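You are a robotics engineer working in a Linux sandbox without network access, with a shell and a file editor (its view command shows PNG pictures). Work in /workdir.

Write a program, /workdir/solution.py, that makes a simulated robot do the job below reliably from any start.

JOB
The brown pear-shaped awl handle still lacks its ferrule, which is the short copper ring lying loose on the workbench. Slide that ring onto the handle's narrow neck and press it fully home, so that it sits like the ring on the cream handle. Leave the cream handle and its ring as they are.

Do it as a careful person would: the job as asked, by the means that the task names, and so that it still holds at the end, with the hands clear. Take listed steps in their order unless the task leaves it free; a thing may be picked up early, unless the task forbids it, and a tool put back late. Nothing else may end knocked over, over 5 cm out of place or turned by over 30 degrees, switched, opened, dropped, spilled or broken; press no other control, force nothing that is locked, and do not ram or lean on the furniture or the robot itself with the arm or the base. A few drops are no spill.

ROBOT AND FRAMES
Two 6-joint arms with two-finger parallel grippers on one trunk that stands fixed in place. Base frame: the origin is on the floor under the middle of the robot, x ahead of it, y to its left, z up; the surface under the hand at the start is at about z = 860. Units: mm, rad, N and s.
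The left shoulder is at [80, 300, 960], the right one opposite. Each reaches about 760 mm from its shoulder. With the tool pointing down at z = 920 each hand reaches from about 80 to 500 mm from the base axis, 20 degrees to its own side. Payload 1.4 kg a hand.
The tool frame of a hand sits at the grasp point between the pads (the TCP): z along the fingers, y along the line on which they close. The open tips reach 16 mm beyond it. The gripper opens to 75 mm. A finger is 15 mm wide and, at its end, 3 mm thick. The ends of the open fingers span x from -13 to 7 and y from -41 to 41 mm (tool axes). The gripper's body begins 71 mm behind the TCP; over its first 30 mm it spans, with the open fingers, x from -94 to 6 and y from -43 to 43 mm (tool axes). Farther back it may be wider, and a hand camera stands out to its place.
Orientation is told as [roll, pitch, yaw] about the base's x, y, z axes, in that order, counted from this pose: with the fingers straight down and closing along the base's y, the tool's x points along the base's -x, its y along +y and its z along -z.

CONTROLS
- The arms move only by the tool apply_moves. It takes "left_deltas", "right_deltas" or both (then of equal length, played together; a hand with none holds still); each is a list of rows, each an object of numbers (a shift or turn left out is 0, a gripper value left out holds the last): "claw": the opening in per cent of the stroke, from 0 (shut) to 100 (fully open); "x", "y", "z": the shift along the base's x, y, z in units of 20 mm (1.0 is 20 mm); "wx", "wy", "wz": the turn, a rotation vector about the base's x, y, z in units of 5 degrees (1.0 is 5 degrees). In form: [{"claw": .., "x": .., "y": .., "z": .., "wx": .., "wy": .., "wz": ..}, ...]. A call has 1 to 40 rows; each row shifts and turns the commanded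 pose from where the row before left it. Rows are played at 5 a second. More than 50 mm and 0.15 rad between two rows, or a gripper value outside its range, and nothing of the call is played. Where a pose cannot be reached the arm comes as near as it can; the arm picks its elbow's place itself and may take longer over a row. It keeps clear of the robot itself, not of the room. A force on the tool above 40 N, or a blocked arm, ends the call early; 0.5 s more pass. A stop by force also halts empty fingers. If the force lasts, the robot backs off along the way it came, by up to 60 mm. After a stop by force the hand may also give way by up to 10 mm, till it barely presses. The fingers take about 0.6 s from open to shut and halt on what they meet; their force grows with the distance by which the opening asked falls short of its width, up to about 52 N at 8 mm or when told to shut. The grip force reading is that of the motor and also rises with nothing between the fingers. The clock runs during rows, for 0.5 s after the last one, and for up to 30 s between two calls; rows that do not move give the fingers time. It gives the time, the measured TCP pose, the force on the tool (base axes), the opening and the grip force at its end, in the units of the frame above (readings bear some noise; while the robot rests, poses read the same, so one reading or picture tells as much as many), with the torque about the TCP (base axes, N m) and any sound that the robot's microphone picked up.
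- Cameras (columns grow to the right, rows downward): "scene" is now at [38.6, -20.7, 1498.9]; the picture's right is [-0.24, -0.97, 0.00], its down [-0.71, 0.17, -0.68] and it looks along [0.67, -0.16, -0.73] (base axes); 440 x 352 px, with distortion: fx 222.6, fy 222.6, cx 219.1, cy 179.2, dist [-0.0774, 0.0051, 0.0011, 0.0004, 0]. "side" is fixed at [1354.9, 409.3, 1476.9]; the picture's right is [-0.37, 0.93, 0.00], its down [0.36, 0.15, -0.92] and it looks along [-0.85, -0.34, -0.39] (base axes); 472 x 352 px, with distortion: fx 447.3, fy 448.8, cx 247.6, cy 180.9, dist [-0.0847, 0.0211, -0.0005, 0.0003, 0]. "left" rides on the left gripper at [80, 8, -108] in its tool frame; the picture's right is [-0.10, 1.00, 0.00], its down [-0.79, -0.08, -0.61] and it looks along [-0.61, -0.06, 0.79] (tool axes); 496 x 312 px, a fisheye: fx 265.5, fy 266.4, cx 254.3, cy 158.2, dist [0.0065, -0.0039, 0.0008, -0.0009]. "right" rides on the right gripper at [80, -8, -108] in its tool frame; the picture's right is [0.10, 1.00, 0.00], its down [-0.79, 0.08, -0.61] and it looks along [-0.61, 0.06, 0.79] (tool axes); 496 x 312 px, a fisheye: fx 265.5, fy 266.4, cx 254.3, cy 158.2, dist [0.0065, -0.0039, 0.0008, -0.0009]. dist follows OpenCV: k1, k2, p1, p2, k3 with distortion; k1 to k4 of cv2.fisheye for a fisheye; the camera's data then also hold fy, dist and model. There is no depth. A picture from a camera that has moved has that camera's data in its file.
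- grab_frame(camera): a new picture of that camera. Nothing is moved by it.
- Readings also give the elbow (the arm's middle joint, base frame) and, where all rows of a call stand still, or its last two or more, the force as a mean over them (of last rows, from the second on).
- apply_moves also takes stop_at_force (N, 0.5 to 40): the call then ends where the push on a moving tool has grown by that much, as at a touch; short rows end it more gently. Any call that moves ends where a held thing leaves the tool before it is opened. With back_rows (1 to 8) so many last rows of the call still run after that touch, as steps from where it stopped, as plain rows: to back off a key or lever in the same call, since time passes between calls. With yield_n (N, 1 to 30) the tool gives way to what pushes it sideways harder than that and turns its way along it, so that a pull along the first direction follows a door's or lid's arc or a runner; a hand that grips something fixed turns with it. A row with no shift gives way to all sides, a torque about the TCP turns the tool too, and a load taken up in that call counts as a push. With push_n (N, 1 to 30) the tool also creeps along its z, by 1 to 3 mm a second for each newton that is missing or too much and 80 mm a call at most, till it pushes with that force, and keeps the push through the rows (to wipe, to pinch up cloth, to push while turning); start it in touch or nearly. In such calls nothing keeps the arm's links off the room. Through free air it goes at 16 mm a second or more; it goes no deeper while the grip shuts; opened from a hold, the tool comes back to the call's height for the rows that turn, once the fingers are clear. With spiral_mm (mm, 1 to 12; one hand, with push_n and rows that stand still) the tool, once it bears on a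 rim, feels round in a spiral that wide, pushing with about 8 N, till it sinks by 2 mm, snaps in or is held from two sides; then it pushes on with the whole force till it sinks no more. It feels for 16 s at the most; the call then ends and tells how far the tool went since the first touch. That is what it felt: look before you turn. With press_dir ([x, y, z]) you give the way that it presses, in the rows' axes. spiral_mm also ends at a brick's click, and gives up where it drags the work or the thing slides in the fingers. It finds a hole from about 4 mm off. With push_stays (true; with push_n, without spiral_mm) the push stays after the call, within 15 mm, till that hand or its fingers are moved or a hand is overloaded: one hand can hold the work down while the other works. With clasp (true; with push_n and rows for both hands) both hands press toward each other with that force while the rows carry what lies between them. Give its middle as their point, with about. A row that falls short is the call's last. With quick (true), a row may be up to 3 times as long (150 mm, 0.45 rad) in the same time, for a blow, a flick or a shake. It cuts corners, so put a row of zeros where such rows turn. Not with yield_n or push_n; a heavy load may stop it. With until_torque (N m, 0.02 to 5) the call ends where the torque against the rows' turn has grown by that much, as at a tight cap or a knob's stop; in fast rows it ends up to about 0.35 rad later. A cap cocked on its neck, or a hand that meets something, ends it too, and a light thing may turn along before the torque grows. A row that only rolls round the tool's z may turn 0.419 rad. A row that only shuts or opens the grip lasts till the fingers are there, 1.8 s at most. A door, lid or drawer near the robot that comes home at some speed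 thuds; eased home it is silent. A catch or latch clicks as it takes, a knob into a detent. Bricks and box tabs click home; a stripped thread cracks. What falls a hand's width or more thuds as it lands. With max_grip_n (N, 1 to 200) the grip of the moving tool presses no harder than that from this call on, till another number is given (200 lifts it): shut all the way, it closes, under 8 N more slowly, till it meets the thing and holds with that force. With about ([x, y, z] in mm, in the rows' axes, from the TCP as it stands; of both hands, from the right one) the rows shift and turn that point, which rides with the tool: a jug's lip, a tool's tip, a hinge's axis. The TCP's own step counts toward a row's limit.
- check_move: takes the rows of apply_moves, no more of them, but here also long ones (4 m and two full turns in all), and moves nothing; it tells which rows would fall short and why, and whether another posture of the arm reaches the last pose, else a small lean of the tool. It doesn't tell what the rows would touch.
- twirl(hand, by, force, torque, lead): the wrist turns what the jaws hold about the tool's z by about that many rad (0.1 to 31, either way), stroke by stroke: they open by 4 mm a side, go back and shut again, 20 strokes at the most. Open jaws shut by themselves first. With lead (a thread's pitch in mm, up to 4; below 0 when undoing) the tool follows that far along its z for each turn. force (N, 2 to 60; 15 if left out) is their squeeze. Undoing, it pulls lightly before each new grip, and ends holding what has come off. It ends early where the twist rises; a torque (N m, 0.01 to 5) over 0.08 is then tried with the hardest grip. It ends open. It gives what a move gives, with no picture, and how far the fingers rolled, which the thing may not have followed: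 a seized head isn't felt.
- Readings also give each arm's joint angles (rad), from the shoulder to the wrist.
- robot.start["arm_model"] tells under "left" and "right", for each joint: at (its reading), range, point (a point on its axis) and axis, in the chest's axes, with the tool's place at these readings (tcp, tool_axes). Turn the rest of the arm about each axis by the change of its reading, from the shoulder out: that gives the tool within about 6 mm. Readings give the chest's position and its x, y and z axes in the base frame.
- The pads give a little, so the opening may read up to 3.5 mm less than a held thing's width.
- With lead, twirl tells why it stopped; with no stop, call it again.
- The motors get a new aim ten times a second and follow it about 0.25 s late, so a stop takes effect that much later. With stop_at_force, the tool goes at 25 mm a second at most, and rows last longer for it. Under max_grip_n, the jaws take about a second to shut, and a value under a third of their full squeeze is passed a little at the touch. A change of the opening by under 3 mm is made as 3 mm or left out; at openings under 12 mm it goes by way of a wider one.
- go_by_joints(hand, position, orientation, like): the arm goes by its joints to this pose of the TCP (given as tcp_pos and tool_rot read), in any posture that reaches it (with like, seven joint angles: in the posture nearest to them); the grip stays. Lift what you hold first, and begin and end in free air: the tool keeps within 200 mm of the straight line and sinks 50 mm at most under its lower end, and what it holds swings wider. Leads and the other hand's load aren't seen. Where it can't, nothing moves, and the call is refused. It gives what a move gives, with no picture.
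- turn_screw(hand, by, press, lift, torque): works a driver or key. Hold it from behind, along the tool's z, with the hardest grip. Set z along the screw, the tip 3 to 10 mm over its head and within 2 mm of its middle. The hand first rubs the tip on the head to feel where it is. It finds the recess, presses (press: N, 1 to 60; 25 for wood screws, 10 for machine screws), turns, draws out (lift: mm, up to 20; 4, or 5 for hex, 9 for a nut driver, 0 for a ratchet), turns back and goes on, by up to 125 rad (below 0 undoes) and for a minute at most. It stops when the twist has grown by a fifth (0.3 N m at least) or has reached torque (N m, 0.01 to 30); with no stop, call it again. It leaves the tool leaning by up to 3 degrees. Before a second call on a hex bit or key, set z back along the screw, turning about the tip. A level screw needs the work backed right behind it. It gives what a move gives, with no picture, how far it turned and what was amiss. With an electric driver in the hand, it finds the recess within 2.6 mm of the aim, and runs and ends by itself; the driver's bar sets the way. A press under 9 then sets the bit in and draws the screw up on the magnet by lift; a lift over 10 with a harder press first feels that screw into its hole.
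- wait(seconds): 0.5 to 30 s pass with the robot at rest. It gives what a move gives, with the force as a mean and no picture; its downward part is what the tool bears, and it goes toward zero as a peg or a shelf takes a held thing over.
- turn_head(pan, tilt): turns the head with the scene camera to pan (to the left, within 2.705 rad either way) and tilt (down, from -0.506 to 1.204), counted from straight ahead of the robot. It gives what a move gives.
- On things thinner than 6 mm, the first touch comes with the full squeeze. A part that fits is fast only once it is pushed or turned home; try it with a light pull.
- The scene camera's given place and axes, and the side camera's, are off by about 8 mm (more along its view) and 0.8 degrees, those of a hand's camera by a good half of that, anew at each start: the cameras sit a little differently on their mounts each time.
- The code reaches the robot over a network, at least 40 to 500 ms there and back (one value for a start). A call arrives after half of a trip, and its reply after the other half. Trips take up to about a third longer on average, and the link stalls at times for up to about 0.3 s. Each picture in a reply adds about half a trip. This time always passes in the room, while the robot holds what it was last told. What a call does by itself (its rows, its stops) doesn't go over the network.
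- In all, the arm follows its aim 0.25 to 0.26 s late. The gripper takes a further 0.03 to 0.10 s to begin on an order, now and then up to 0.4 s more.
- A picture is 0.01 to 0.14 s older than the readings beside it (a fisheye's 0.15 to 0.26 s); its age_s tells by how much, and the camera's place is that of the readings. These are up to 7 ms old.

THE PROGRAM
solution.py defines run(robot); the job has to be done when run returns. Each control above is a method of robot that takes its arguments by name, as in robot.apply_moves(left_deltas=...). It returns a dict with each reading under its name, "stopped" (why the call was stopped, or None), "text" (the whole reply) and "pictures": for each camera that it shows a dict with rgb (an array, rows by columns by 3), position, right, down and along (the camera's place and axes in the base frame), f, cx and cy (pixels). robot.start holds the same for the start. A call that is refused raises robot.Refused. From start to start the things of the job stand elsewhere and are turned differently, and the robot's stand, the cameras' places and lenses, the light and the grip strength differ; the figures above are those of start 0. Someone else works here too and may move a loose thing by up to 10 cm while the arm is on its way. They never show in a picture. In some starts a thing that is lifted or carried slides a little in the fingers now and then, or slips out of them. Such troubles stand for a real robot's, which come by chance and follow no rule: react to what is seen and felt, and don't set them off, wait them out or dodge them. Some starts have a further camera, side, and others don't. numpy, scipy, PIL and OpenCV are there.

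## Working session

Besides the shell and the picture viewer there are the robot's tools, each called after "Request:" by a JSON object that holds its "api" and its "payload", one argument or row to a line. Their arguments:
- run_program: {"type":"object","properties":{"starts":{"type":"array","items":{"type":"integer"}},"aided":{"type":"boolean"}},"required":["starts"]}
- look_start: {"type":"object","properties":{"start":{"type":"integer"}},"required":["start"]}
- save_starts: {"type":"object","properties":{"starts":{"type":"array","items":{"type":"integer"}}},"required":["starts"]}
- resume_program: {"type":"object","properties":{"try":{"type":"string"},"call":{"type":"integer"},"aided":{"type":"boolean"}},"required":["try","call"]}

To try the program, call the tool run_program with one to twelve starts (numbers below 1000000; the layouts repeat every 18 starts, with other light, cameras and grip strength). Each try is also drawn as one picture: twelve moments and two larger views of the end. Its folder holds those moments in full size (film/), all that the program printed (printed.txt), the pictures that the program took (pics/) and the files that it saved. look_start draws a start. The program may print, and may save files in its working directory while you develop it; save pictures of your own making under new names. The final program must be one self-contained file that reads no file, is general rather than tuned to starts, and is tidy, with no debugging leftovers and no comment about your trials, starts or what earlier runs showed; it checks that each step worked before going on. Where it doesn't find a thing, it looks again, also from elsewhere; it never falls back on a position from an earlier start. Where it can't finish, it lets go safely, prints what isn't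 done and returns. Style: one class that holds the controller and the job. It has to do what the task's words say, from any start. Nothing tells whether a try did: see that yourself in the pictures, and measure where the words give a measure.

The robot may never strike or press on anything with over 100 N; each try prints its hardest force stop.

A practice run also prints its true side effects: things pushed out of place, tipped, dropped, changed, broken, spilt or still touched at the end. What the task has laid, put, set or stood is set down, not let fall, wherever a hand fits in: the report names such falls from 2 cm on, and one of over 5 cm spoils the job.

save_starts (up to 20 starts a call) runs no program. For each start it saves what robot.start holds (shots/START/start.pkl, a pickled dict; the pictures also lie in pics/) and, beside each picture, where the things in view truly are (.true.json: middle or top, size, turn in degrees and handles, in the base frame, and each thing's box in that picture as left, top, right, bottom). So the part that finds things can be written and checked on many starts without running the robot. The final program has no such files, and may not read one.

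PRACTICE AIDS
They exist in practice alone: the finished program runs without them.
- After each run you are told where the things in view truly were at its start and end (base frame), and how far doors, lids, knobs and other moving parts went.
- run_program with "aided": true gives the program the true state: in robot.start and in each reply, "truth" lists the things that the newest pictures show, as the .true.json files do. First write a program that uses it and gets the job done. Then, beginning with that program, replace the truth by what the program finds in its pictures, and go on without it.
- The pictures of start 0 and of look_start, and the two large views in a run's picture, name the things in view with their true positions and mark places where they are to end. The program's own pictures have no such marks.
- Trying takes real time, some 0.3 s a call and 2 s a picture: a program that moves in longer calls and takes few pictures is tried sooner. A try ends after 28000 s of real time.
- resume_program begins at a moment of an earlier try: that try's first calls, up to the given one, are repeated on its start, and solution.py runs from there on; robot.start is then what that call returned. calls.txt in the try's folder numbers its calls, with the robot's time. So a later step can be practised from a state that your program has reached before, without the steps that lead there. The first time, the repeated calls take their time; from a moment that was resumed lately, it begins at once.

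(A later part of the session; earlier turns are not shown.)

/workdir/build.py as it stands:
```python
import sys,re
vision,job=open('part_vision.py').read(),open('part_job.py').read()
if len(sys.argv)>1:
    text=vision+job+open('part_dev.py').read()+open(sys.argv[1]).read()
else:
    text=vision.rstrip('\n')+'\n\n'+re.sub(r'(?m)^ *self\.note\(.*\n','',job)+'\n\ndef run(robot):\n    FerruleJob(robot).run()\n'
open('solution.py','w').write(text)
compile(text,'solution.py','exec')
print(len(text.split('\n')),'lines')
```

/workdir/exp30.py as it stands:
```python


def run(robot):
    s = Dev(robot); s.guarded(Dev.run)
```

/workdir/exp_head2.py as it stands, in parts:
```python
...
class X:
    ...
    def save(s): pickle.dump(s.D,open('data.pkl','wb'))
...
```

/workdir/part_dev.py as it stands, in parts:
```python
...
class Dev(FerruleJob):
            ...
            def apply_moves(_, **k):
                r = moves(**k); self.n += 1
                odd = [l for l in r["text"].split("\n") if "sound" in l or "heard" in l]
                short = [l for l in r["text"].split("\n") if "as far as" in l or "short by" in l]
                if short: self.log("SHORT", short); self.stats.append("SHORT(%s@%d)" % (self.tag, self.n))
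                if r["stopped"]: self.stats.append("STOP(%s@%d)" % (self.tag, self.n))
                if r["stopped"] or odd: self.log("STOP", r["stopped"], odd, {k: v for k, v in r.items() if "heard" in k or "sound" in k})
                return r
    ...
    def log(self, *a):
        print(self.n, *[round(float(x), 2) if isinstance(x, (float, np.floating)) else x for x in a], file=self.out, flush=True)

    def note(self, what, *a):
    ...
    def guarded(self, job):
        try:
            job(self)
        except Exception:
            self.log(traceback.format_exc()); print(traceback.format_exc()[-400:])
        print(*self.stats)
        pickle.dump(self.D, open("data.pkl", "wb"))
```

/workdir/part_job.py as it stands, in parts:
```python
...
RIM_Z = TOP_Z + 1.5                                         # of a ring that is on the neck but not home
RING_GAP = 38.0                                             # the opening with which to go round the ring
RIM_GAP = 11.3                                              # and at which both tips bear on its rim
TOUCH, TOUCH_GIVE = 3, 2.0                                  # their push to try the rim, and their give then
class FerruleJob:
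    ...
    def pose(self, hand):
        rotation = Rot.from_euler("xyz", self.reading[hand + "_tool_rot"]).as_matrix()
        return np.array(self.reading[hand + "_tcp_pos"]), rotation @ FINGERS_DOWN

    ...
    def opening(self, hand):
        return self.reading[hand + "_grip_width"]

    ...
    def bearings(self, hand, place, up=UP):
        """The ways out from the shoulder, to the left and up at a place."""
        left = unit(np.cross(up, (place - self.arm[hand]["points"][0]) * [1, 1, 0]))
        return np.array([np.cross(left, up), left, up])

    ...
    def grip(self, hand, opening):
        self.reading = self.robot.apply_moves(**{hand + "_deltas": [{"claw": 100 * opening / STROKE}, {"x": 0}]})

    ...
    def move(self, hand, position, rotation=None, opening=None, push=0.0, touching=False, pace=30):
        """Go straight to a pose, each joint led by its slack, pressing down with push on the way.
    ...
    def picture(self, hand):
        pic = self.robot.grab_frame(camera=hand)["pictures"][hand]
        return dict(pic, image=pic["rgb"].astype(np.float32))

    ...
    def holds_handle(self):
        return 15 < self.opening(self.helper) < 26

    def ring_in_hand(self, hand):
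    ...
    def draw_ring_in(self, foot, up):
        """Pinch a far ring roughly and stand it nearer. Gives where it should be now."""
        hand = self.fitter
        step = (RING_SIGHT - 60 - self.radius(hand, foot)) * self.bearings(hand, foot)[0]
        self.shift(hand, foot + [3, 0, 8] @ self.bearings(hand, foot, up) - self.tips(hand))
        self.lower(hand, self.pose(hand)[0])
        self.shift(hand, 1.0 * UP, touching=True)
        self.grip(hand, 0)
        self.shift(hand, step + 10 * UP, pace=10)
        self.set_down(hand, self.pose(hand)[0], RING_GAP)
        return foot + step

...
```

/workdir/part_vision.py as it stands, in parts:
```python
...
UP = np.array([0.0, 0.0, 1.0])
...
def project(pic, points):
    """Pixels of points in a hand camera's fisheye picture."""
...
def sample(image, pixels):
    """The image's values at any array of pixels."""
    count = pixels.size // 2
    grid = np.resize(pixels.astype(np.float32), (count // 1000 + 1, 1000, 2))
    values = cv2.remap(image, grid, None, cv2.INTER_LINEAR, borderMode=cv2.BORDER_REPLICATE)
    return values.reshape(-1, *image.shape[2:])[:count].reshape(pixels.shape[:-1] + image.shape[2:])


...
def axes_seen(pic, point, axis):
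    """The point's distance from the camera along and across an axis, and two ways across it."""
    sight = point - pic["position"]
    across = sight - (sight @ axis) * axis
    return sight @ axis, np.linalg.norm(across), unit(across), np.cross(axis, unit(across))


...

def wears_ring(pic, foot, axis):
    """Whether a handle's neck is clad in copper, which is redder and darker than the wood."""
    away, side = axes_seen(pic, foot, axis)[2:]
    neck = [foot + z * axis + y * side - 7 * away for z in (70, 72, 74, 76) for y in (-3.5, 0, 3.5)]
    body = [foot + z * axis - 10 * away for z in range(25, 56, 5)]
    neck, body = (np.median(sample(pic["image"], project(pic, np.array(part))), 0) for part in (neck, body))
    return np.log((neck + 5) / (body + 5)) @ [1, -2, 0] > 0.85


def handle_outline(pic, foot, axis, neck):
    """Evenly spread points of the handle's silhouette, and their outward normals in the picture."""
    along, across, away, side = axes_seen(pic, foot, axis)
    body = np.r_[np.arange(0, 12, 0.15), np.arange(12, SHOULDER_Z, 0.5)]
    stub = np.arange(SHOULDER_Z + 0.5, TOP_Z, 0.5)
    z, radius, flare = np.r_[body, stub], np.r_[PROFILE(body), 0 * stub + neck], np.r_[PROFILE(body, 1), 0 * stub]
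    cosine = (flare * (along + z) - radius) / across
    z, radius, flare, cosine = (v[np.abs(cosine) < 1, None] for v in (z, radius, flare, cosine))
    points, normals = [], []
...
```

```bash
cd /workdir && for s in "043_start325 117" "038_start302 56" "047_start320 60" "046_start99991 65" "041_start311 65"; do set -- $s; echo "== $s"; grep -E "^($2|$(($2+1))) " runs/$1/log.txt | cut -c1-200 | head -6; done
```

```text
== 043_start325 117
117 held [ 5.8  0.1 21.9] 30.24 0.98
117 handle [522.8 -62.  875.3] [-3.9 -0.6] 0.35 true [509. -77. 900.] 0
118    mv right [40.2  3.  -2.9] err [-1.1  0.8  0.5] [ 0.1 -0.2  0.2] r 472 z 1001 w 15.4
== 038_start302 56
56 held [ 6.6  0.2 20.7] 30.44 0.96
56 handle [524.8 -61.1 870.5] [-3.6  1.3] 0.28 true [515. -72. 900.] 0
57    mv right [46.3  7.4 -6.8] err [-0.8  0.5 -0.4] [-0.1  0.2  0.2] r 478 z 996 w 15.4
== 047_start320 60
60 held [ 5.   0.1 19.7] 31.77 0.97
60 handle [523.  -59.3 871.2] [-3.8  0.9] 0.3 true [514. -70. 900.] 0
61    mv right [43.3  7.7 -6.6] err [ 1.2  1.1 -0.3] [ 0.1 -0.2  0.4] r 475 z 995 w 15.4
== 046_start99991 65
65 held [ 5.  -0.1 21.8] 31.52 0.97
65 handle [524.4 -60.4 873.5] [-3.8 -0.2] 0.23 true [508. -76. 900.] 0
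66    mv right [44.6  1.  -2.1] err [ 1.2 -1.4  0.3] [ 0.  -0.1  0.2] r 474 z 999 w 15.3
== 041_start311 65
65 held [ 4.1  0.1 20.6] 34.69 0.96
65 handle [494.6  -4.6 875.7] [-3.9 -0.4] 0.34 true [486. -19. 900.] 0
66    mv right [46.6  8.1 -1.3] err [-0.1  0.4  0.2] [ 0.1 -0.1  0.3] r 476 z 999 w 15.2
```

```bash
cd /workdir && python3 - <<'E'
s=open('part_vision.py').read()
old=s[s.index('def wears_ring'):s.index('def handle_outline')]
new='''def wears_ring(pic, foot, axis):
    """Whether a handle's neck is clad in copper, which is redder than the wood of its waist."""
    away, side = axes_seen(pic, foot, axis)[2:]
    neck = [foot + z * axis + y * side - 7 * away for z in (70, 72, 74, 76) for y in (-3.5, 0, 3.5)]
    waist = [foot + z * axis + y * side - 10 * away for z in (52, 56, 60, 63) for y in (-5, 0, 5)]
    neck, waist = (np.median(sample(pic["image"], project(pic, np.array(part))), 0) for part in (neck, waist))
    return np.log((neck + 5) / (waist + 5)) @ [1, -1, 0] > 0.12


'''
open('part_vision.py','w').write(s.replace(old,new))
E
python3 build.py exp30.py
```

```text
1457 lines
```

Request:
{"api": "resume_program", "payload": {
  "try": "046_start99991",
  "call": 144,
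  "aided": true
}}

```text
start 99991: the program ran to its end; ended at 1712 s after 1046 calls; force stops 0; side effects: walnut awl handle tipped; walnut awl handle on the floor; walnut awl handle was pushed out of place; walnut awl handle was dropped, not set down; picture: runs/050_start99991/film.png
truly, at the start (base frame, mm): walnut awl handle middle [639.0, 102.0, 900.0], turned -87.0 degrees; caliper slider middle [505.0, -351.0, 864.0], slid to -0.0 (shut 0.0, open 120.0); sliding caliper middle [554.0, -314.0, 863.0], turned 45.0 degrees; half-inch copper pipe middle [580.0, -361.0, 868.0], turned -134.0 degrees; steel awl shaft middle [636.0, -381.0, 862.0], turned -45.0 degrees; copper ferrule middle [552.0, -57.0, 867.0], turned -135.0 degrees; pencil middle [686.0, -233.0, 864.0], turned -50.0 degrees; steel awl shaft middle [672.0, -417.0, 862.0], turned 140.0 degrees; paint brush middle [583.0, -548.0, 868.0], turned -45.0 degrees; cherry blank middle [742.0, -184.0, 880.0], turned -48.0 degrees; wooden mallet middle [781.0, -477.0, 890.0], turned -135.0 degrees; maple blank middle [792.0, -127.0, 880.0], turned -43.0 degrees; maple awl handle middle [849.0, -297.0, 900.0], turned -135.0 degrees
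truly, at the end (base frame, mm): walnut awl handle middle [266.0, 241.0, 15.0], turned 59.0 degrees; caliper slider middle [505.0, -351.0, 864.0], slid to -0.0 (shut 0.0, open 120.0); sliding caliper middle [554.0, -314.0, 863.0], turned 45.0 degrees; half-inch copper pipe middle [580.0, -361.0, 868.0], turned -134.0 degrees; copper ferrule middle [610.0, 159.0, 867.0], turned -86.0 degrees; steel awl shaft middle [636.0, -381.0, 862.0], turned -45.0 degrees; pencil middle [686.0, -233.0, 864.0], turned -50.0 degrees; steel awl shaft middle [672.0, -417.0, 862.0], turned 140.0 degrees; cherry blank middle [742.0, -184.0, 880.0], turned -48.0 degrees; paint brush middle [583.0, -548.0, 868.0], turned -45.0 degrees; wooden mallet middle [781.0, -477.0, 890.0], turned -135.0 degrees; maple blank middle [792.0, -127.0, 880.0], turned -43.0 degrees; copper ferrule middle [849.0, -297.0, 933.0], turned -135.0 degrees; maple awl handle middle [849.0, -297.0, 900.0], turned -135.0 degrees
truly, parts that move: caliper slider slides from 0 (shut) to 120 (open) mm: -0 at the start, -0 to -0 on the way, -0 at the end; grinder switch turns from -16 (shut) to 16 (open) degrees: -16 at the start, -16 to -16 on the way, -16 at the end
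Not done: the handle was not brought within reach; the handle does not stand in its place.
F0 G STOP(carry_handle@84) the handle was not brought within reach F-0 the handle was not brought within reach F1 the handle was not brought within reach F0 the handle was not brought within reach F1 the handle was not brought within reach F1 the handle was not brought within reach F1 the handle was not brought within reach F-0 the handle was not brought within reach
```

```bash
cd /workdir && grep -n "" runs/050_start99991/log.txt | awk -F: '{print}' | cut -c1-210 | grep -v "ring?\|handle?" | sed -n 1,150p
```

```text
1:8 == locate_handle
2:8 == lay_ring_down
3:8 == end lay_ring_down None t 189.7
4:8 == search
5:9    mv left [ -27.3 -139.7   -1.8] err [-1.3 -1.4 -5.1] [ 0.2  0.8 -0.7] r 400 z 1080 w 74.8
8:10 == end search (array([486.1, -48.5, 853.8]), 'left') t 191.8
9:10 == end locate_handle None t 191.8
10:10 == fetch_ring
11:11    mv left [-24.2 138.8   5.1] err [-0.1  1.6 -1.3] [0.4 0.3 0.7] r 400 z 1080 w 74.8
12:11 == search
13:12    mv right [-26.  137.5   2.8] err [ 1.1  0.8 -0.3] [-0.   0.4 -0.2] r 400 z 1080 w 74.5
16:14    mv right [ -25.7 -137.5    0.3] err [-1.3 -1.5 -0.7] [ 0.1 -0.   0.2] r 400 z 1080 w 74.5
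21:16    mv right [-82.  243.6   0.7] err [-0.1  1.9  1.6] [0.3 0.4 0.3] r 400 z 1080 w 74.5
26:18    mv right [ -83.6 -243.3   -1.6] err [-0.2 -2.2  1. ] [-0.2  0.2 -0.3] r 400 z 1080 w 74.5
27:19    mv left [ -25.4 -138.5    1.3] err [-0.4 -0.9 -0.5] [ 0.   0.3 -0.9] r 400 z 1080 w 74.8
32:21    mv left [-24.5 138.    0.5] err [ 0.5  3.6 -2.5] [0.2 0.6 0.7] r 400 z 1080 w 74.8
37:23    mv left [ -85.2 -244.6    2.5] err [ 0.7 -1.8 -0.4] [-0.1  0.3 -0.9] r 400 z 1080 w 74.8
42:25    mv left [-83.8 242.8   0.4] err [-1.8 -0.1 -1.7] [0.1 0.8 0.9] r 400 z 1080 w 74.8
43:25 == end search (array([621.3,  12.6, 834.4]), 'left') t 217.1
44:25 == take_ring
45:26    mv left [  84.6 -219.2 -115.2] err [-0.  -1.9 -1.1] [-0.2 -0.  -0.5] r 530 z 963 w 37.7
46:27 ring [621.9  11.1 848.9] [ 6.  -4.2] 0.97 0.64 true [633.  -1. 867.] 0
47:27 size -4.68
48:27 miss [ 95.2  -1.1 -71.3]
49:28    mv left [ 57.   -0.2 -51.1] err [-1.3 -0.5 -0.7] [-0.3  0.3 -0. ] r 588 z 910 w 37.7
50:29 ring [626.8   7.5 850.7] [ 3.5 -3. ] 0.97 0.61 true [633.  -1. 867.] 0
51:29 size 4.12
52:29 miss [ 37.9  -0.4 -25.6]
53:30    mv left [ 23.9  -0.1 -17.6] err [-0.5  0.7 -0. ] [ 0.1 -0.1 -0.1] r 610 z 892 w 37.7
54:31 ring [635.    5.5 848.3] [ 5.6 -5.3] 0.95 0.4 true [633.  -1. 867.] 0
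55:31 size 8.79
56:31 kept [628.    9.4 851.3] [ 6.  -4.4]
57:31 miss [13.2  1.4 -9.8]
58:32    mv left [ 12.    1.7 -11.2] err [-0.7  2.4 -1.2] [ 0.2 -0.1  0.1] r 622 z 881 w 37.7
59:33 ring [630.6   7.1 851.5] [ 3.1 -1.6] 0.95 0.31 true [633.  -1. 867.] 0
60:33 size 2.51
61:33 miss [ 3.4 -3.   1.5]
62:33 == draw_ring_in
63:34    mv left [17.3 -3.2 -5.1] err [ 3.6 -0.2  5.8]  r 638 z 875 w 37.7
64:35    mv left [ 0.  0. -9.] err [1.1 1.7 3.5] [-0.  -0.4  0.1] r 642 z 871 w 37.7
65:35 lowered -5.5 -5.5
66:36    mv left [-1.1 -1.7 -9. ] err [0.4 0.2 0.6] [-0.  -0.3 -0.2] r 642 z 866 w 37.7
67:36 lowered -8.4 -13.9
68:37    mv left [-0.4 -0.2 -9. ] err [1.3 0.5 8.3] [ 0.  -0.6  0.1] r 642 z 858 w 37.7
69:37 lowered -0.7 -14.6
70:38    mv left [0. 0. 1.] err [0.4 0.9 0. ]  r 643 z 867 w 37.7
71:40    mv left [-79.4   0.1  10. ] err [-0.3  0.  -4.5]  r 565 z 879 w 15.0
72:41    mv left [ 0.  0. -9.] err [0.5 1.5 1.1] [-0.  -0.2  0.1] r 564 z 865 w 15.0
73:41 lowered -7.9 -7.9
74:42    mv left [-0.5 -1.5 -9. ] err [ 4.5 -0.3  8.4] [-0.  -1.4  0. ] r 564 z 857 w 15.0
75:42 lowered -0.6 -8.5
76:43    mv left [0. 0. 1.] err [ 0.4  1.  -0.3]  r 569 z 867 w 15.0
77:45    mv left [-70.5  -2.   70.9] err [-0.2  1.4 -0.2]  r 499 z 938 w 37.7
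78:45 == end draw_ring_in [560.   43.4 851.5] t 245.5
79:46    mv left [-33.2  -1.2  45.5] err [-0.4  2.6 -0.1] [ 0.1 -0.3  0.3] r 466 z 983 w 37.7
80:47 ring [567.2  48.5 844.4] [ 7.7 -3.5] 0.96 0.71 true [571.  35. 867.] 0
81:47 size 8.94
82:47 miss [103.9   4.5 -93.1]
83:48    mv left [ 64.3   4.7 -63.8] err [-2.2  1.8 -1.3] [-0.2  0.2  0.1] r 529 z 919 w 37.7
84:49 ring [571.1  43.6 849.8] [ 5.2 -3.5] 0.97 1.03 true [571.  35. 867.] 0
85:49 size 1.32
86:49 miss [ 36.7  -4.8 -32.6]
87:50    mv left [ 23.3  -4.9 -22.2] err [-0.   0.7 -0.1] [-0.   0.2 -0.2] r 551 z 895 w 37.7
88:51 ring [571.6  39.2 851. ] [ 4.6 -4.5] 0.97 0.88 true [571.  35. 867.] 0
89:51 size 1.53
90:51 miss [ 12.6  -4.7 -12.2]
91:52    mv left [ 11.   -4.6 -13.7] err [ 1.8 -2.   0.7] [ 0.1 -0.3 -0.1] r 562 z 882 w 37.7
92:53 ring [572.   38.7 852.6] [ 3.5 -2.7] 0.98 0.87 true [571.  35. 867.] 0
93:53 size -0.85
94:53 miss [-1.9  1.7  0.5]
95:54    mv left [ 0.  0. -9.] err [ 1.1 -0.1 -0.5] [ 0.1 -0.1  0.1] r 563 z 873 w 37.7
96:54 lowered -9.5 -9.5
97:55    mv left [-1.1  0.1 -9. ] err [1.3 0.  5.5] [ 0.1 -0.3  0.1] r 563 z 864 w 37.7
98:55 lowered -3.5 -13.0
99:56    mv left [-1.3 -0.  -9. ] err [1.4 0.6 8.7] [ 0.  -0.6 -0.1] r 563 z 860 w 37.7
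100:56 lowered -0.3 -13.3
101:57 ring [574.7  37.8 851.2] [ 2.8 -2.2] 0.95 0.68 true [571.  35. 867.] 0
102:57 size 2.59
103:57 felt [ 0.4  0.6 -0.6] [572.6  39.  852. ]
104:58    mv left [4.  1.8 3.6] err [-0.2  0.2 -0.7] [ 0.2 -0.   0.1] r 569 z 873 w 37.7
105:59 ring [567.7  45.9 855.9] [ 5.4 -3.9] 0.95 0.96 true [571.  35. 867.] 0
106:59 size -8.39
107:59 kept [574.7  42.4 852.5] [ 4.7 -4.5]
108:59 miss [0.5 3.6 1.2]
109:60    mv left [0.6 3.6 1.2] err [-0.6  1.3 -0.7] [ 0.1  0.3 -0.2] r 569 z 873 w 37.7
110:61 ring [575.5  39.7 851.9] [ 4. -3.] 0.96 1.07 true [571.  35. 867.] 0
111:61 size 1.88
112:61 kept [573.8  40.5 852.7] [ 4.3 -2.9]
113:61 miss [ 0.5 -3.3  1. ]
114:62    mv left [ 0.5 -3.3  0.9] err [ 0.3 -0.6 -1.3] [-0.1  0.1 -0.1] r 569 z 873 w 37.7
115:63 ring [572.9  37.6 852.8] [ 3.6 -2.6] 0.96 0.93 true [571.  35. 867.] 0
116:63 size 0.27
117:63 kept [572.5  37.9 853. ] [ 3.7 -2.8]
118:63 miss [-0.5 -2.3  1.5]
119:64    mv left [-0.4 -2.3  1.5] err [ 0.3 -0.3 -2.3] [ 0.1  0.2 -0.1] r 569 z 873 w 37.7
120:65 ring [573.9  37.  852.4] [ 2.7 -2. ] 0.96 0.75 true [571.  35. 867.] 0
121:65 size 1.21
122:65 kept [572.7  37.7 853. ] [ 3.  -2.1]
123:65 miss [-0.4  0.3  2.2]
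124:66    mv left [-0.2  0.2  2.2] err [ 0.1  1.5 -2.1] [0.  0.4 0. ] r 569 z 873 w 37.7
125:67 ring [576.4  37.9 851.3] [ 2.6 -2.3] 0.96 0.8 true [571.  35. 867.] 0
126:67 size 3.1
127:67 kept [573.7  39.4 852.5] [ 3.1 -2.4]
128:67 miss [-0.3  0.5  1.6]
129:69    mv left [ 1.6 -0.3 19.9] err [-0.1 -0.6 -3.8]  r 571 z 892 w 15.0
130:69 == end take_ring True t 270.0
131:69 == end fetch_ring None t 270.0
132:69 == fetch_handle
133:70    mv left [-26.5 124.9   2.8] err [-1.2 -0.  -4.5] [-0.2  0.7 -0.2] r 558 z 891 w 15.0
134:70 == take_handle
135:71    mv right [-47.8 189.  -84. ] err [-0.7 -1.9  2.3] [ 0.1 -0.5 -0. ] r 401 z 996 w 74.5
136:72 handle [524.2 -61.  879.6] [2.4 1.8] 0.22 true [507. -77. 900.] 0
137:72 miss [132.  -20.6 -57.1]
138:73    mv right [ 31.2 -22.1  23.4] err [ 1.7  0.  -2.3] [0.  0.5 0.1] r 431 z 1022 w 74.5
139:74 handle [522.5 -66.2 877.3] [1.2 2.1] 0.23 true [507. -77. 900.] 0
140:74 miss [ 93.1  -1.2 -83.8]
141:75    mv right [ 56.6  -3.1 -56.8] err [-2.1 -1.2 -0.5] [-0.2 -0.1  0.1] r 489 z 963 w 74.5
142:76 handle [513.6 -66.4 875.8] [1.3 2.6] 0.22 true [507. -77. 900.] 0
143:76 miss [ 28.9   5.  -29.9]
144:77    mv right [ 16.6   4.5 -21.2] err [-0.8 -0.6 -0.2] [ 0.1 -0.1 -0.1] r 504 z 941 w 74.5
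145:78 handle [509.1 -64.7 876.4] [2.  2.6] 0.24 true [507. -77. 900.] 0
146:78 miss [ 9.3  4.1 -8.7]
147:79    mv right [ 8.9  3.9 -9.2] err [ 0.7  0.4 -0.3] [0.  0.2 0.2] r 512 z 932 w 74.5
148:80 handle [509.2 -64.  876.1] [0.1 1.7] 0.2 true [507. -77. 900.] 0
149:80 miss [-0.7  0.1  0. ]
150:81 gripped 18.0
151:81 == end take_handle (array([509.2, -64. , 876.1]), array([0., 0., 1.])) t 284.7
152:81 == carry_handle
153:82    mv right [ 0.  0. 10.] err [-0.7 -0.2 -1.8] [-0.   0.3 -0. ] r 513 z 942 w 18.0
154:83 handle [506.8 -65.2 884.5] [-0.4  2.6] 0.25 true [505. -76. 908.] 1
155:83 carried -56.53 18.0 [513.3 -59.3 941. ] [505. -76. 908.] 1
156:84 STOP stopped in row 10 (right hand): the held thing left the tool; the commanded pose is now the measured one ['heard: thud'] {'heard': 'thud'}
157:84    mv right [22.2 39.9  1.8] err [1.  0.2 0. ] [0.2 0.1 0. ] r 536 z 942 w 0.0
158:85 STOP None ['heard: thud'] {'heard': 'thud'}
159:86    mv right [-74.4   1.5  66.8] err [-1.3  2.  -1.8]  r 463 z 1009 w 75.1
160:87 handle [497.2   7.8 862.4] [2.1 1.5] 0.03 true [266. 241.  15.] 101
161:87 == end carry_handle False t 293.1
162:87 == take_handle
163:88    mv right [-24.5  -5.2  11.3] err [ 0.4 -1.2  1.3] [-0.  -0.3  0. ] r 437 z 1019 w 75.1
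164:89 handle [486.6   7.8 922.7] [-1.6  4. ] 0.04 true [266. 241.  15.] 101
165:90    mv right [-7.5 -0.   6.7] err [0.7 0.3 0.1]  r 430 z 1027 w 75.1
166:90 == end take_handle None t 296.5
167:90 == lay_ring_down
168:91    mv left [1.2 0.  4.8] err [-1.3 -0.7 -3.8] [ 0.1  0.2 -0. ] r 558 z 891 w 15.0
169:92    mv left [ 0.  0. -9.] err [-0.  -0.2  0.4] [0.1 0.1 0. ] r 557 z 879 w 15.0
170:92 lowered -8.6 -8.6
171:93    mv left [ 0.   0.2 -9. ] err [ 0.4 -0.3  0.9] [-0.  -0.2 -0.1] r 557 z 870 w 15.0
172:93 lowered -8.1 -16.7
173:94    mv left [-0.4  0.3 -9. ] err [ 3.8 -0.3  8.3] [ 0.1 -1.2 -0.1] r 557 z 862 w 15.0
174:94 lowered -0.7 -17.4
```

View /workdir/runs/050_start99991/film.png

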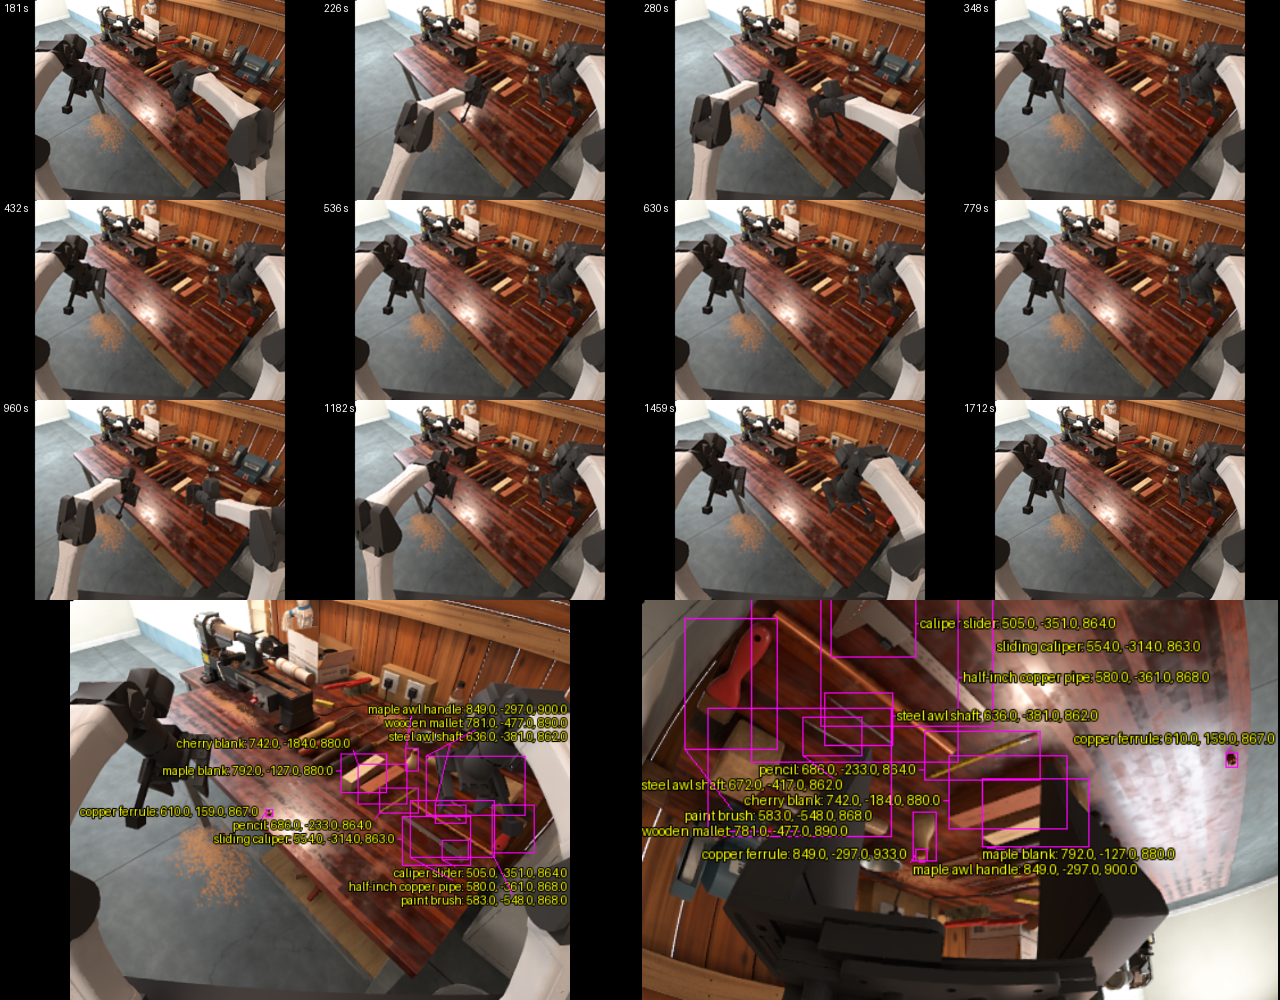

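```bash
cd /workdir && ls runs/050_start99991/ runs/050_start99991/film; ls runs/050_start99991/pics | grep png | sed -n 1,200p | tr '\n' ' ' | cut -c1-2500; echo; sed -n 222,236p runs/050_start99991/calls.txt | cut -c1-250; grep -l "left the tool" runs/*/log.txt
```

```text
runs/050_start99991/:
calls.txt
data.pkl
film
film.png
log.txt
pics
printed.txt
solution.py

runs/050_start99991/film:
00_181s.png
01_226s.png
02_280s.png
03_348s.png
04_432s.png
05_536s.png
06_630s.png
07_779s.png
08_960s.png
09_1182s.png
10_1459s.png
11_1712s.png
1000_right.png 1003_right.png 1005_right.png 1007_right.png 1010_left.png 1012_left.png 1014_left.png 1017_right.png 1020_right.png 1022_right.png 1024_right.png 1027_left.png 1029_left.png 1031_left.png 1034_right.png 1036_right.png 1039_right.png 1042_left.png 1045_left.png 1047_left.png 1049_left.png 1051_left.png 1053_left.png 1057_left.png 1059_left.png 1061_left.png 1063_left.png 1065_left.png 1070_right.png 1073_right.png 1075_right.png 1077_right.png 1080_right.png 1095_right.png 1097_right.png 1099_right.png 1102_left.png 1105_right.png 1108_right.png 1110_right.png 1112_right.png 1115_left.png 1118_right.png 1121_right.png 1123_right.png 1125_right.png 1128_left.png 1130_left.png 1132_left.png 1135_right.png 1139_right.png 1141_right.png 1143_right.png 1147_left.png 1149_left.png 1151_left.png 1154_right.png 1157_right.png 1159_right.png 1161_right.png 1164_left.png 1166_left.png 1168_left.png 1171_right.png 1174_right.png 1176_right.png 1178_right.png 1181_left.png 1184_right.png 1187_right.png 1189_right.png 1191_right.png 1194_left.png 1196_left.png 1198_left.png 1202_right.png 1205_right.png 1207_right.png 1209_right.png 1212_left.png 1214_left.png 1216_left.png 1219_right.png 1222_right.png 1224_right.png 1226_right.png 1229_left.png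 1232_right.png 1235_right.png 1237_right.png 1239_right.png 1242_left.png 1244_left.png 1246_left.png 1249_right.png 1252_right.png 1254_right.png 1256_right.png 1260_left.png 175_right.png 177_right.png 179_left.png 181_left.png 184_left.png 187_right.png 189_right.png 192_right.png 195_left.png 197_left.png 200_left.png 203_left.png 205_left.png 207_left.png 210_left.png 225_left.png 227_left.png 230_left.png 232_left.png 236_left.png 238_left.png 240_left.png 242_left.png 245_left.png 247_left.png 252_right.png 254_right.png 257_right.png 259_right.png 261_right.png 264_right.png 268_right.png 271_right.png 284_right.png 286_right.png 288_right.png 291_left.png 293_left.png 296_left.png 299_right.png 302_right.png 304_right.png 306_right.png 310_left.png 312_left.png 314_left.png 317_right.png 320_right.png 323_right.png 325_right.png 328_left.png 331_right.png 334_right.png 337_right.png 339_right.png 342_left.png 345_right.png 348_right.png 350_right.png 353_right.png 356_left.png 359_right.png 361_right.png 363_right.png 366_left.png 369_left.png 371_left.png 374_left.png 376_left.png 378_left.png 380_left.png 382_left.png 386_left.png 389_left.png 394_right.png 398_right.png 400_right.png 402_right.png 40

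222 281.3 s grab_frame
223 282.9 s apply_moves
224 282.9 s grab_frame
225 284.7 s apply_moves
226 286.3 s apply_moves
227 286.3 s grab_frame
228 289.7 s apply_moves
229 291.1 s apply_moves
230 293.1 s apply_moves
231 293.1 s grab_frame
232 294.8 s apply_moves
233 294.8 s grab_frame
234 296.5 s apply_moves
235 297.8 s apply_moves
236 299.4 s apply_moves
runs/028_start42/log.txt
runs/028_start44/log.txt
runs/050_start99991/log.txt
```

```bash
cd /workdir && grep -B6 -A8 "left the tool" runs/028_start42/log.txt runs/028_start44/log.txt | cut -c1-220; python3 -c "
from PIL import Image
ims=[Image.open('runs/050_start99991/pics/%s_right.png'%n) for n in (261,264,268,271)]
W=Image.new('RGB',(992,624))
for i,m in enumerate(ims): W.paste(m,((i%2)*496,(i//2)*312))
W.save('/tmp/a.png')"; cat runs/028_start42/printed.txt runs/028_start44/printed.txt; grep -l "carried" runs/*/log.txt | wc -l
```

```text
runs/028_start42/log.txt-171    mv left [ 13.6   0.5 -15.4] err [-2.  -1.2 -1.4] [-0.1  0.3 -0.2] r 579 z 920 w 75.0
runs/028_start42/log.txt-172 handle [503.2 -76.5 864.5] [ 2.  -0.3] 0.24 true [505. -77. 900.] 0
runs/028_start42/log.txt-172 miss [3.4 1.  1. ]
runs/028_start42/log.txt-173 gripped 20.6
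runs/028_start42/log.txt-174    mv left [ 0.  0. 20.] err [-2.3 -0.8 -5.1]  r 582 z 945 w 20.6
runs/028_start42/log.txt-175 lifted [505. -78. 914.] 2 [501.6 -75.6 940.2] 20.6
runs/028_start42/log.txt:176 STOP stopped in row 9 (left hand): the held thing left the tool; the commanded pose is now the measured one [] {}
runs/028_start42/log.txt-176    mv left [-72.9 122.    5.1] err [ 16.  -27.4  -1.3] [ 0.1  0.3 -3.1] r 521 z 945 w 0.0
runs/028_start42/log.txt-177 carried [616.   7. 876.] 101 [519.5  33.3 944. ] 0.0
runs/028_start42/log.txt-179    mv left [-75.1   1.4  66. ] err [0.7 1.4 0.4]  r 456 z 1009 w 75.0
runs/028_start42/log.txt-179 == end carry_handle False t 231.8
runs/028_start42/log.txt-179 == carry_handle
runs/028_start42/log.txt-179 == search
runs/028_start42/log.txt-180    mv left [-59.7  47.7  69.6] err [-0.1 -0.3 -2.4] [-0.   0.2 -0.2] r 400 z 1080 w 75.0
runs/028_start42/log.txt-181 handle? [574.5 339.  857.1] 0.06 0.07 -0.26 -6.4 off [-38.5 332.   21.1]
--
runs/028_start44/log.txt-39 handle? [ 844.7 -298.   866.3] 0.09 0.32 -0.25 -3.13 off [ 169.7 -286.     6.3]
runs/028_start44/log.txt-39 handle? [ 515.4 -142.9  854.9] 0.03 0.03 -0.13 -4.95 off [-159.6 -130.9   -5.1]
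runs/028_start44/log.txt-39 handle? [791.7 278.5 861.6] 0.03 0.04 0.2 -1.51 off [116.7 290.5   1.6]
runs/028_start44/log.txt-39 handle? [668.7  84.2 857.6] 0.02 0.06 0.18 -1.34 off [-6.3 96.2 -2.4]
runs/028_start44/log.txt-39 handle? [725.8 -85.5 867.2] 0.02 0.09 -0.16 -5.05 off [ 50.8 -73.5   7.2]
runs/028_start44/log.txt-39 handle? [ 526.  -105.7  859. ] 0.02 0.02 -0.4 -9.82 off [-149.   -93.7   -1. ]
runs/028_start44/log.txt:40 STOP stopped in row 7 (right hand): the held thing left the tool; the commanded pose is now the measured one ['heard: thud'] {'heard': 'thud'}
runs/028_start44/log.txt-40    mv right [ -26.  -137.8   -3.7] err [-1.9  0.5  0.3] [ 0.1  0.2 -0.3] r 400 z 1080 w 0.0
runs/028_start44/log.txt-41 handle? [680.7 -13.9 852.9] 0.11 0.31 0.26 2.41 off [ 5.7 -1.9 -7.1]
runs/028_start44/log.txt-41 handle? [ 833.5 -304.8  860. ] 0.07 0.0 -0.02 -3.16 off [ 158.5 -292.8    0. ]
runs/028_start44/log.txt-41 handle? [ 565.9 -491.3  862.3] 0.03 0.07 0.84 -1.1 off [-109.1 -479.3    2.3]
runs/028_start44/log.txt-41 handle? [ 674.8 -700.2  863.4] 0.02 0.07 0.59 -1.17 off [  -0.2 -688.2    3.4]
runs/028_start44/log.txt-41 handle? [ 638.3 -644.8  851.5] 0.02 0.08 0.5 -1.07 off [ -36.7 -632.8   -8.5]
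runs/028_start44/log.txt-41 handle? [ 659.7 -551.6  859.4] 0.02 0.08 0.09 -1.12 off [ -15.3 -539.6   -0.6]
runs/028_start44/log.txt-41 == end search (array([680.7, -13.9, 852.9]), 'right') t 59.0
The handle is not back in its place.
The ring is pressed home.
8/4:-10 9/6:-8 7/3:-10 10/4:-9 6/5:-10 8/8:-11
The ring is pressed home.
the ring did not go onto the neck 8/4:-10 9/6:-9 7/3:-10 10/4:-9 6/5:1 8/8:0 8/4:-10
69
```

View /tmp/a.png

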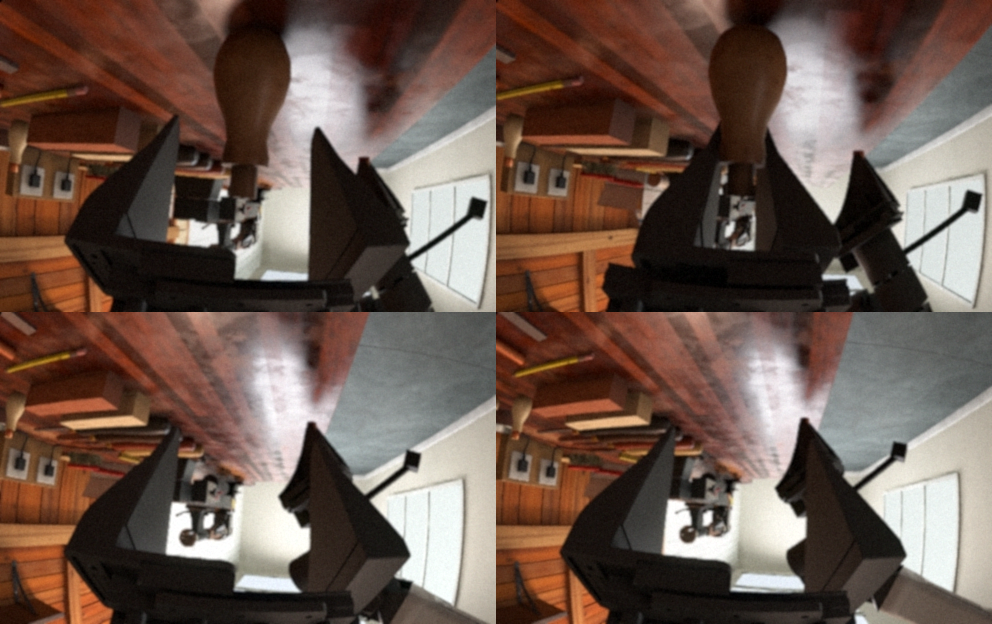

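```bash
cd /workdir && cat > exp38.py <<'E'

GRIP = 200
def run(robot):
    s = Dev(robot)
    def job(s):
        hand = "right"
        def show(tag):
            s.picture(hand)
            print(tag, s.reading["t"], s.pose(hand)[0], s.opening(hand), s.reading["right_finger_force"], s.T.get("handle"), s.T.get("htilt"))
        show("start")
        s.reading = s.robot.apply_moves(right_deltas=[{"claw": 0}, {"x": 0}], max_grip_n=GRIP)
        start, rotation = s.pose(hand)
        s.move(hand, start + 10 * UP, rotation, pace=7); show("lift")
        way = np.array([15., 45, 0])
        for k in (1, 2):
            place = start + k * way
            turned = s.bearings(hand, place).T @ s.bearings(hand, start) @ rotation
            ok = s.move(hand, place + 10 * UP, turned, pace=7); show("carry %s" % ok)
            if not ok: break
        show("end")
    s.guarded(job)
E
python3 build.py exp38.py
```

```text
1474 lines
```

Request:
{"api": "resume_program", "payload": {
  "try": "050_start99991",
  "call": 224,
  "aided": true
}}

```text
start 99991: the program ran to its end; ended at 291 s after 9 calls; force stops 0; side effects: walnut awl handle is still touched; ferrule is still touched; picture: runs/051_start99991/film.png
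truly, at the start (base frame, mm): walnut awl handle middle [639.0, 102.0, 900.0], turned -87.0 degrees; caliper slider middle [505.0, -351.0, 864.0], slid to -0.0 (shut 0.0, open 120.0); sliding caliper middle [554.0, -314.0, 863.0], turned 45.0 degrees; half-inch copper pipe middle [580.0, -361.0, 868.0], turned -134.0 degrees; steel awl shaft middle [636.0, -381.0, 862.0], turned -45.0 degrees; copper ferrule middle [552.0, -57.0, 867.0], turned -135.0 degrees; pencil middle [686.0, -233.0, 864.0], turned -50.0 degrees; steel awl shaft middle [672.0, -417.0, 862.0], turned 140.0 degrees; paint brush middle [583.0, -548.0, 868.0], turned -45.0 degrees; cherry blank middle [742.0, -184.0, 880.0], turned -48.0 degrees; wooden mallet middle [781.0, -477.0, 890.0], turned -135.0 degrees; maple blank middle [792.0, -127.0, 880.0], turned -43.0 degrees; maple awl handle middle [849.0, -297.0, 900.0], turned -135.0 degrees
truly, at the end (base frame, mm): walnut awl handle middle [538.0, 12.0, 908.0], turned -99.0 degrees; copper ferrule middle [606.0, 160.0, 884.0], turned -85.0 degrees; cherry blank middle [742.0, -184.0, 880.0], turned -48.0 degrees; maple blank middle [792.0, -127.0, 880.0], turned -43.0 degrees; pencil middle [686.0, -233.0, 864.0], turned -50.0 degrees; sliding caliper middle [554.0, -314.0, 863.0], turned 45.0 degrees; caliper slider middle [505.0, -351.0, 864.0], slid to -0.0 (shut 0.0, open 120.0); half-inch copper pipe middle [580.0, -361.0, 868.0], turned -134.0 degrees; steel awl shaft middle [636.0, -381.0, 862.0], turned -45.0 degrees; round-nose scraper middle [927.0, -148.0, 877.0], turned -47.0 degrees; copper ferrule middle [849.0, -297.0, 933.0], turned -135.0 degrees; parting tool middle [975.0, -100.0, 877.0], turned -44.0 degrees;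 maple awl handle middle [849.0, -297.0, 900.0], turned -135.0 degrees; spindle gouge middle [1024.0, -52.0, 877.0], turned -46.0 degrees
truly, parts that move: caliper slider slides from 0 (shut) to 120 (open) mm: -0 at the start, -0 to -0 on the way, -0 at the end
start 282.8 [512.7 -59.8 931.8] 74.5 0.2 [507. -77. 900.] 0
lift 285.8 [514.7 -57.9 941.1] 18.4 52.7 [508. -75. 908.] 1
carry True 288.4 [529.2 -12.1 938.4] 18.4 52.7 [524. -31. 906.] 1
carry True 291.0 [543.   33.2 941.5] 18.4 53.4 [538.  12. 908.] 1
end 291.0 [543.   33.2 941.5] 18.4 53.4 [538.  12. 908.] 1
```

```bash
cd /workdir && grep -h "gripped" runs/0[345]*/log.txt | awk '{print $3}' | sort -n | uniq -c | tr '\n' ';'; echo; for f in runs/0[345]*/log.txt; do python3 - "$f" <<'E'
import sys,re
f=sys.argv[1];seq=[];out=[]
for l in open(f):
    p=l.split()
    if len(p)>2 and p[1]=='gripped': seq=[];out.append((p[2],seq))
    if len(p)>3 and p[1]=='carried':
        try: seq.append((float(p[2]),float(p[3])))
        except: pass
for g,s in out:
    if s and (min(h for h,_ in s)<s[0][0]-3 or max(w for _,w in s)-min(w for _,w in s)>0.5): print(f,g,s)
E
done; ls -d runs/*start205*; cat runs/*start205/printed.txt
```

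```text
      2 17.5;      1 17.9;      6 18.0;      1 18.1;      2 18.4;      2 18.7;      4 18.8;      6 18.9;      7 19.0;     11 19.1;     14 19.2;      3 19.3;      9 19.4;      3 19.5;     11 19.6;      6 19.7;      8 19.8;      1 19.9;      9 20.0;      1 20.1;      5 20.2;      2 20.3;      7 20.4;      6 20.5;      1 20.6;      1 20.7;      1 21.1;
runs/030_start100/log.txt 20.5 [(-55.67, 20.5), (-62.95, 19.8)]
runs/030_start100/log.txt 20.5 [(-55.65, 20.5), (-61.22, 19.8)]
runs/030_start104/log.txt 19.5 [(-56.99, 19.5), (-61.02, 18.5)]
runs/030_start105/log.txt 20.0 [(-63.79, 20.9), (-63.67, 18.8), (-63.92, 18.8), (-63.37, 18.8)]
runs/030_start106/log.txt 18.9 [(-58.65, 18.9), (-61.4, 18.6), (-65.5, 18.3)]
runs/030_start107/log.txt 19.1 [(-57.0, 19.1), (-59.08, 19.1), (-65.88, 18.0)]
runs/030_start108/log.txt 19.6 [(-56.14, 19.6), (-56.07, 19.6), (-56.17, 19.6), (-64.72, 18.5)]
runs/031_start114/log.txt 19.6 [(-56.59, 19.6), (-64.82, 18.5)]
runs/038_start306/log.txt 19.8 [(-55.35, 19.8), (-55.2, 19.8), (-55.87, 19.5), (-57.96, 18.9), (-60.43, 18.2)]
runs/039_start301/log.txt 19.2 [(-56.49, 19.2), (-60.99, 18.5)]
runs/040_start301/log.txt 18.7 [(-56.72, 18.7), (-56.6, 18.7), (-66.65, 18.0)]
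runs/041_start301/log.txt 17.5 [(-57.16, 17.5), (-64.11, 17.5)]
runs/041_start309/log.txt 20.0 [(-56.34, 20.0), (-61.22, 18.9)]
runs/041_start309/log.txt 19.2 [(-57.62, 19.2), (-65.57, 18.6)]
runs/043_start325/log.txt 20.4 [(-55.69, 20.4), (-62.58, 18.5)]
runs/043_start325/log.txt 20.2 [(-56.2, 20.2), (-62.01, 18.5)]
runs/043_start325/log.txt 19.0 [(-56.64, 19.0), (-62.04, 18.5)]
runs/043_start325/log.txt 19.6 [(-57.44, 19.6), (-63.21, 18.8)]
runs/043_start337/log.txt 19.6 [(-56.92, 19.6), (-56.71, 19.6), (-60.99, 19.6)]
runs/046_start99991/log.txt 20.1 [(-54.93, 20.1), (-54.9, 20.1), (-54.94, 20.1), (-57.82, 18.7), (-57.73, 18.7)]
runs/047_start320/log.txt 20.0 [(-56.51, 20.0), (-59.65, 20.0), (-59.7, 20.0), (-59.59, 20.0)]
runs/047_start99991/log.txt 20.4 [(-57.04, 20.4), (-57.19, 20.1), (-59.0, 19.0), (-59.84, 18.7), (-59.7, 18.7)]
runs/033_start205
runs/034_start205
runs/035_start205
runs/036_start205
runs/037_start205
The ring is pressed home.
The ring is pressed home.
8/4:-10 STOP(press_home@54) r-1.0
The ring is pressed home.
8/4:-10 r1.3 r1.7 r-1.5
The ring is pressed home.
8/4:-1 9/6:-9 r1.8 r1.7 r1.7 r-1.0 r1.7 r1.2 r1.6
The ring is pressed home.
8/4:-10 r1.8 L1.4,-0.1 STOP(press_home@59) r0.2
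```

```bash
cd /workdir && cp part_job.py part_job_v10.py && python3 - <<'E'
s=open('part_job.py').read()
s=s.replace('''RING_GAP = 38.0                                             # the opening with which to go round the ring
''','''WAIST_GAP = 16.0                                            # the opening asked for a gentle hold on the handle
RING_GAP = 38.0                                             # the one with which to go round the ring
''')
s=s.replace('''        return 15 < self.opening(self.helper) < 26
''','''        return WAIST_GAP + 1 < self.opening(self.helper) < 26
''')
s=s.replace('''            self.grip(hand, 0)
            self.note("gripped", self.opening(hand))
''','''            self.grip(hand, WAIST_GAP)
            self.note("gripped", self.opening(hand), self.reading[hand + "_finger_force"])
''')
open('part_job.py','w').write(s)
E
python3 build.py exp30.py
```

```text
1458 lines
```

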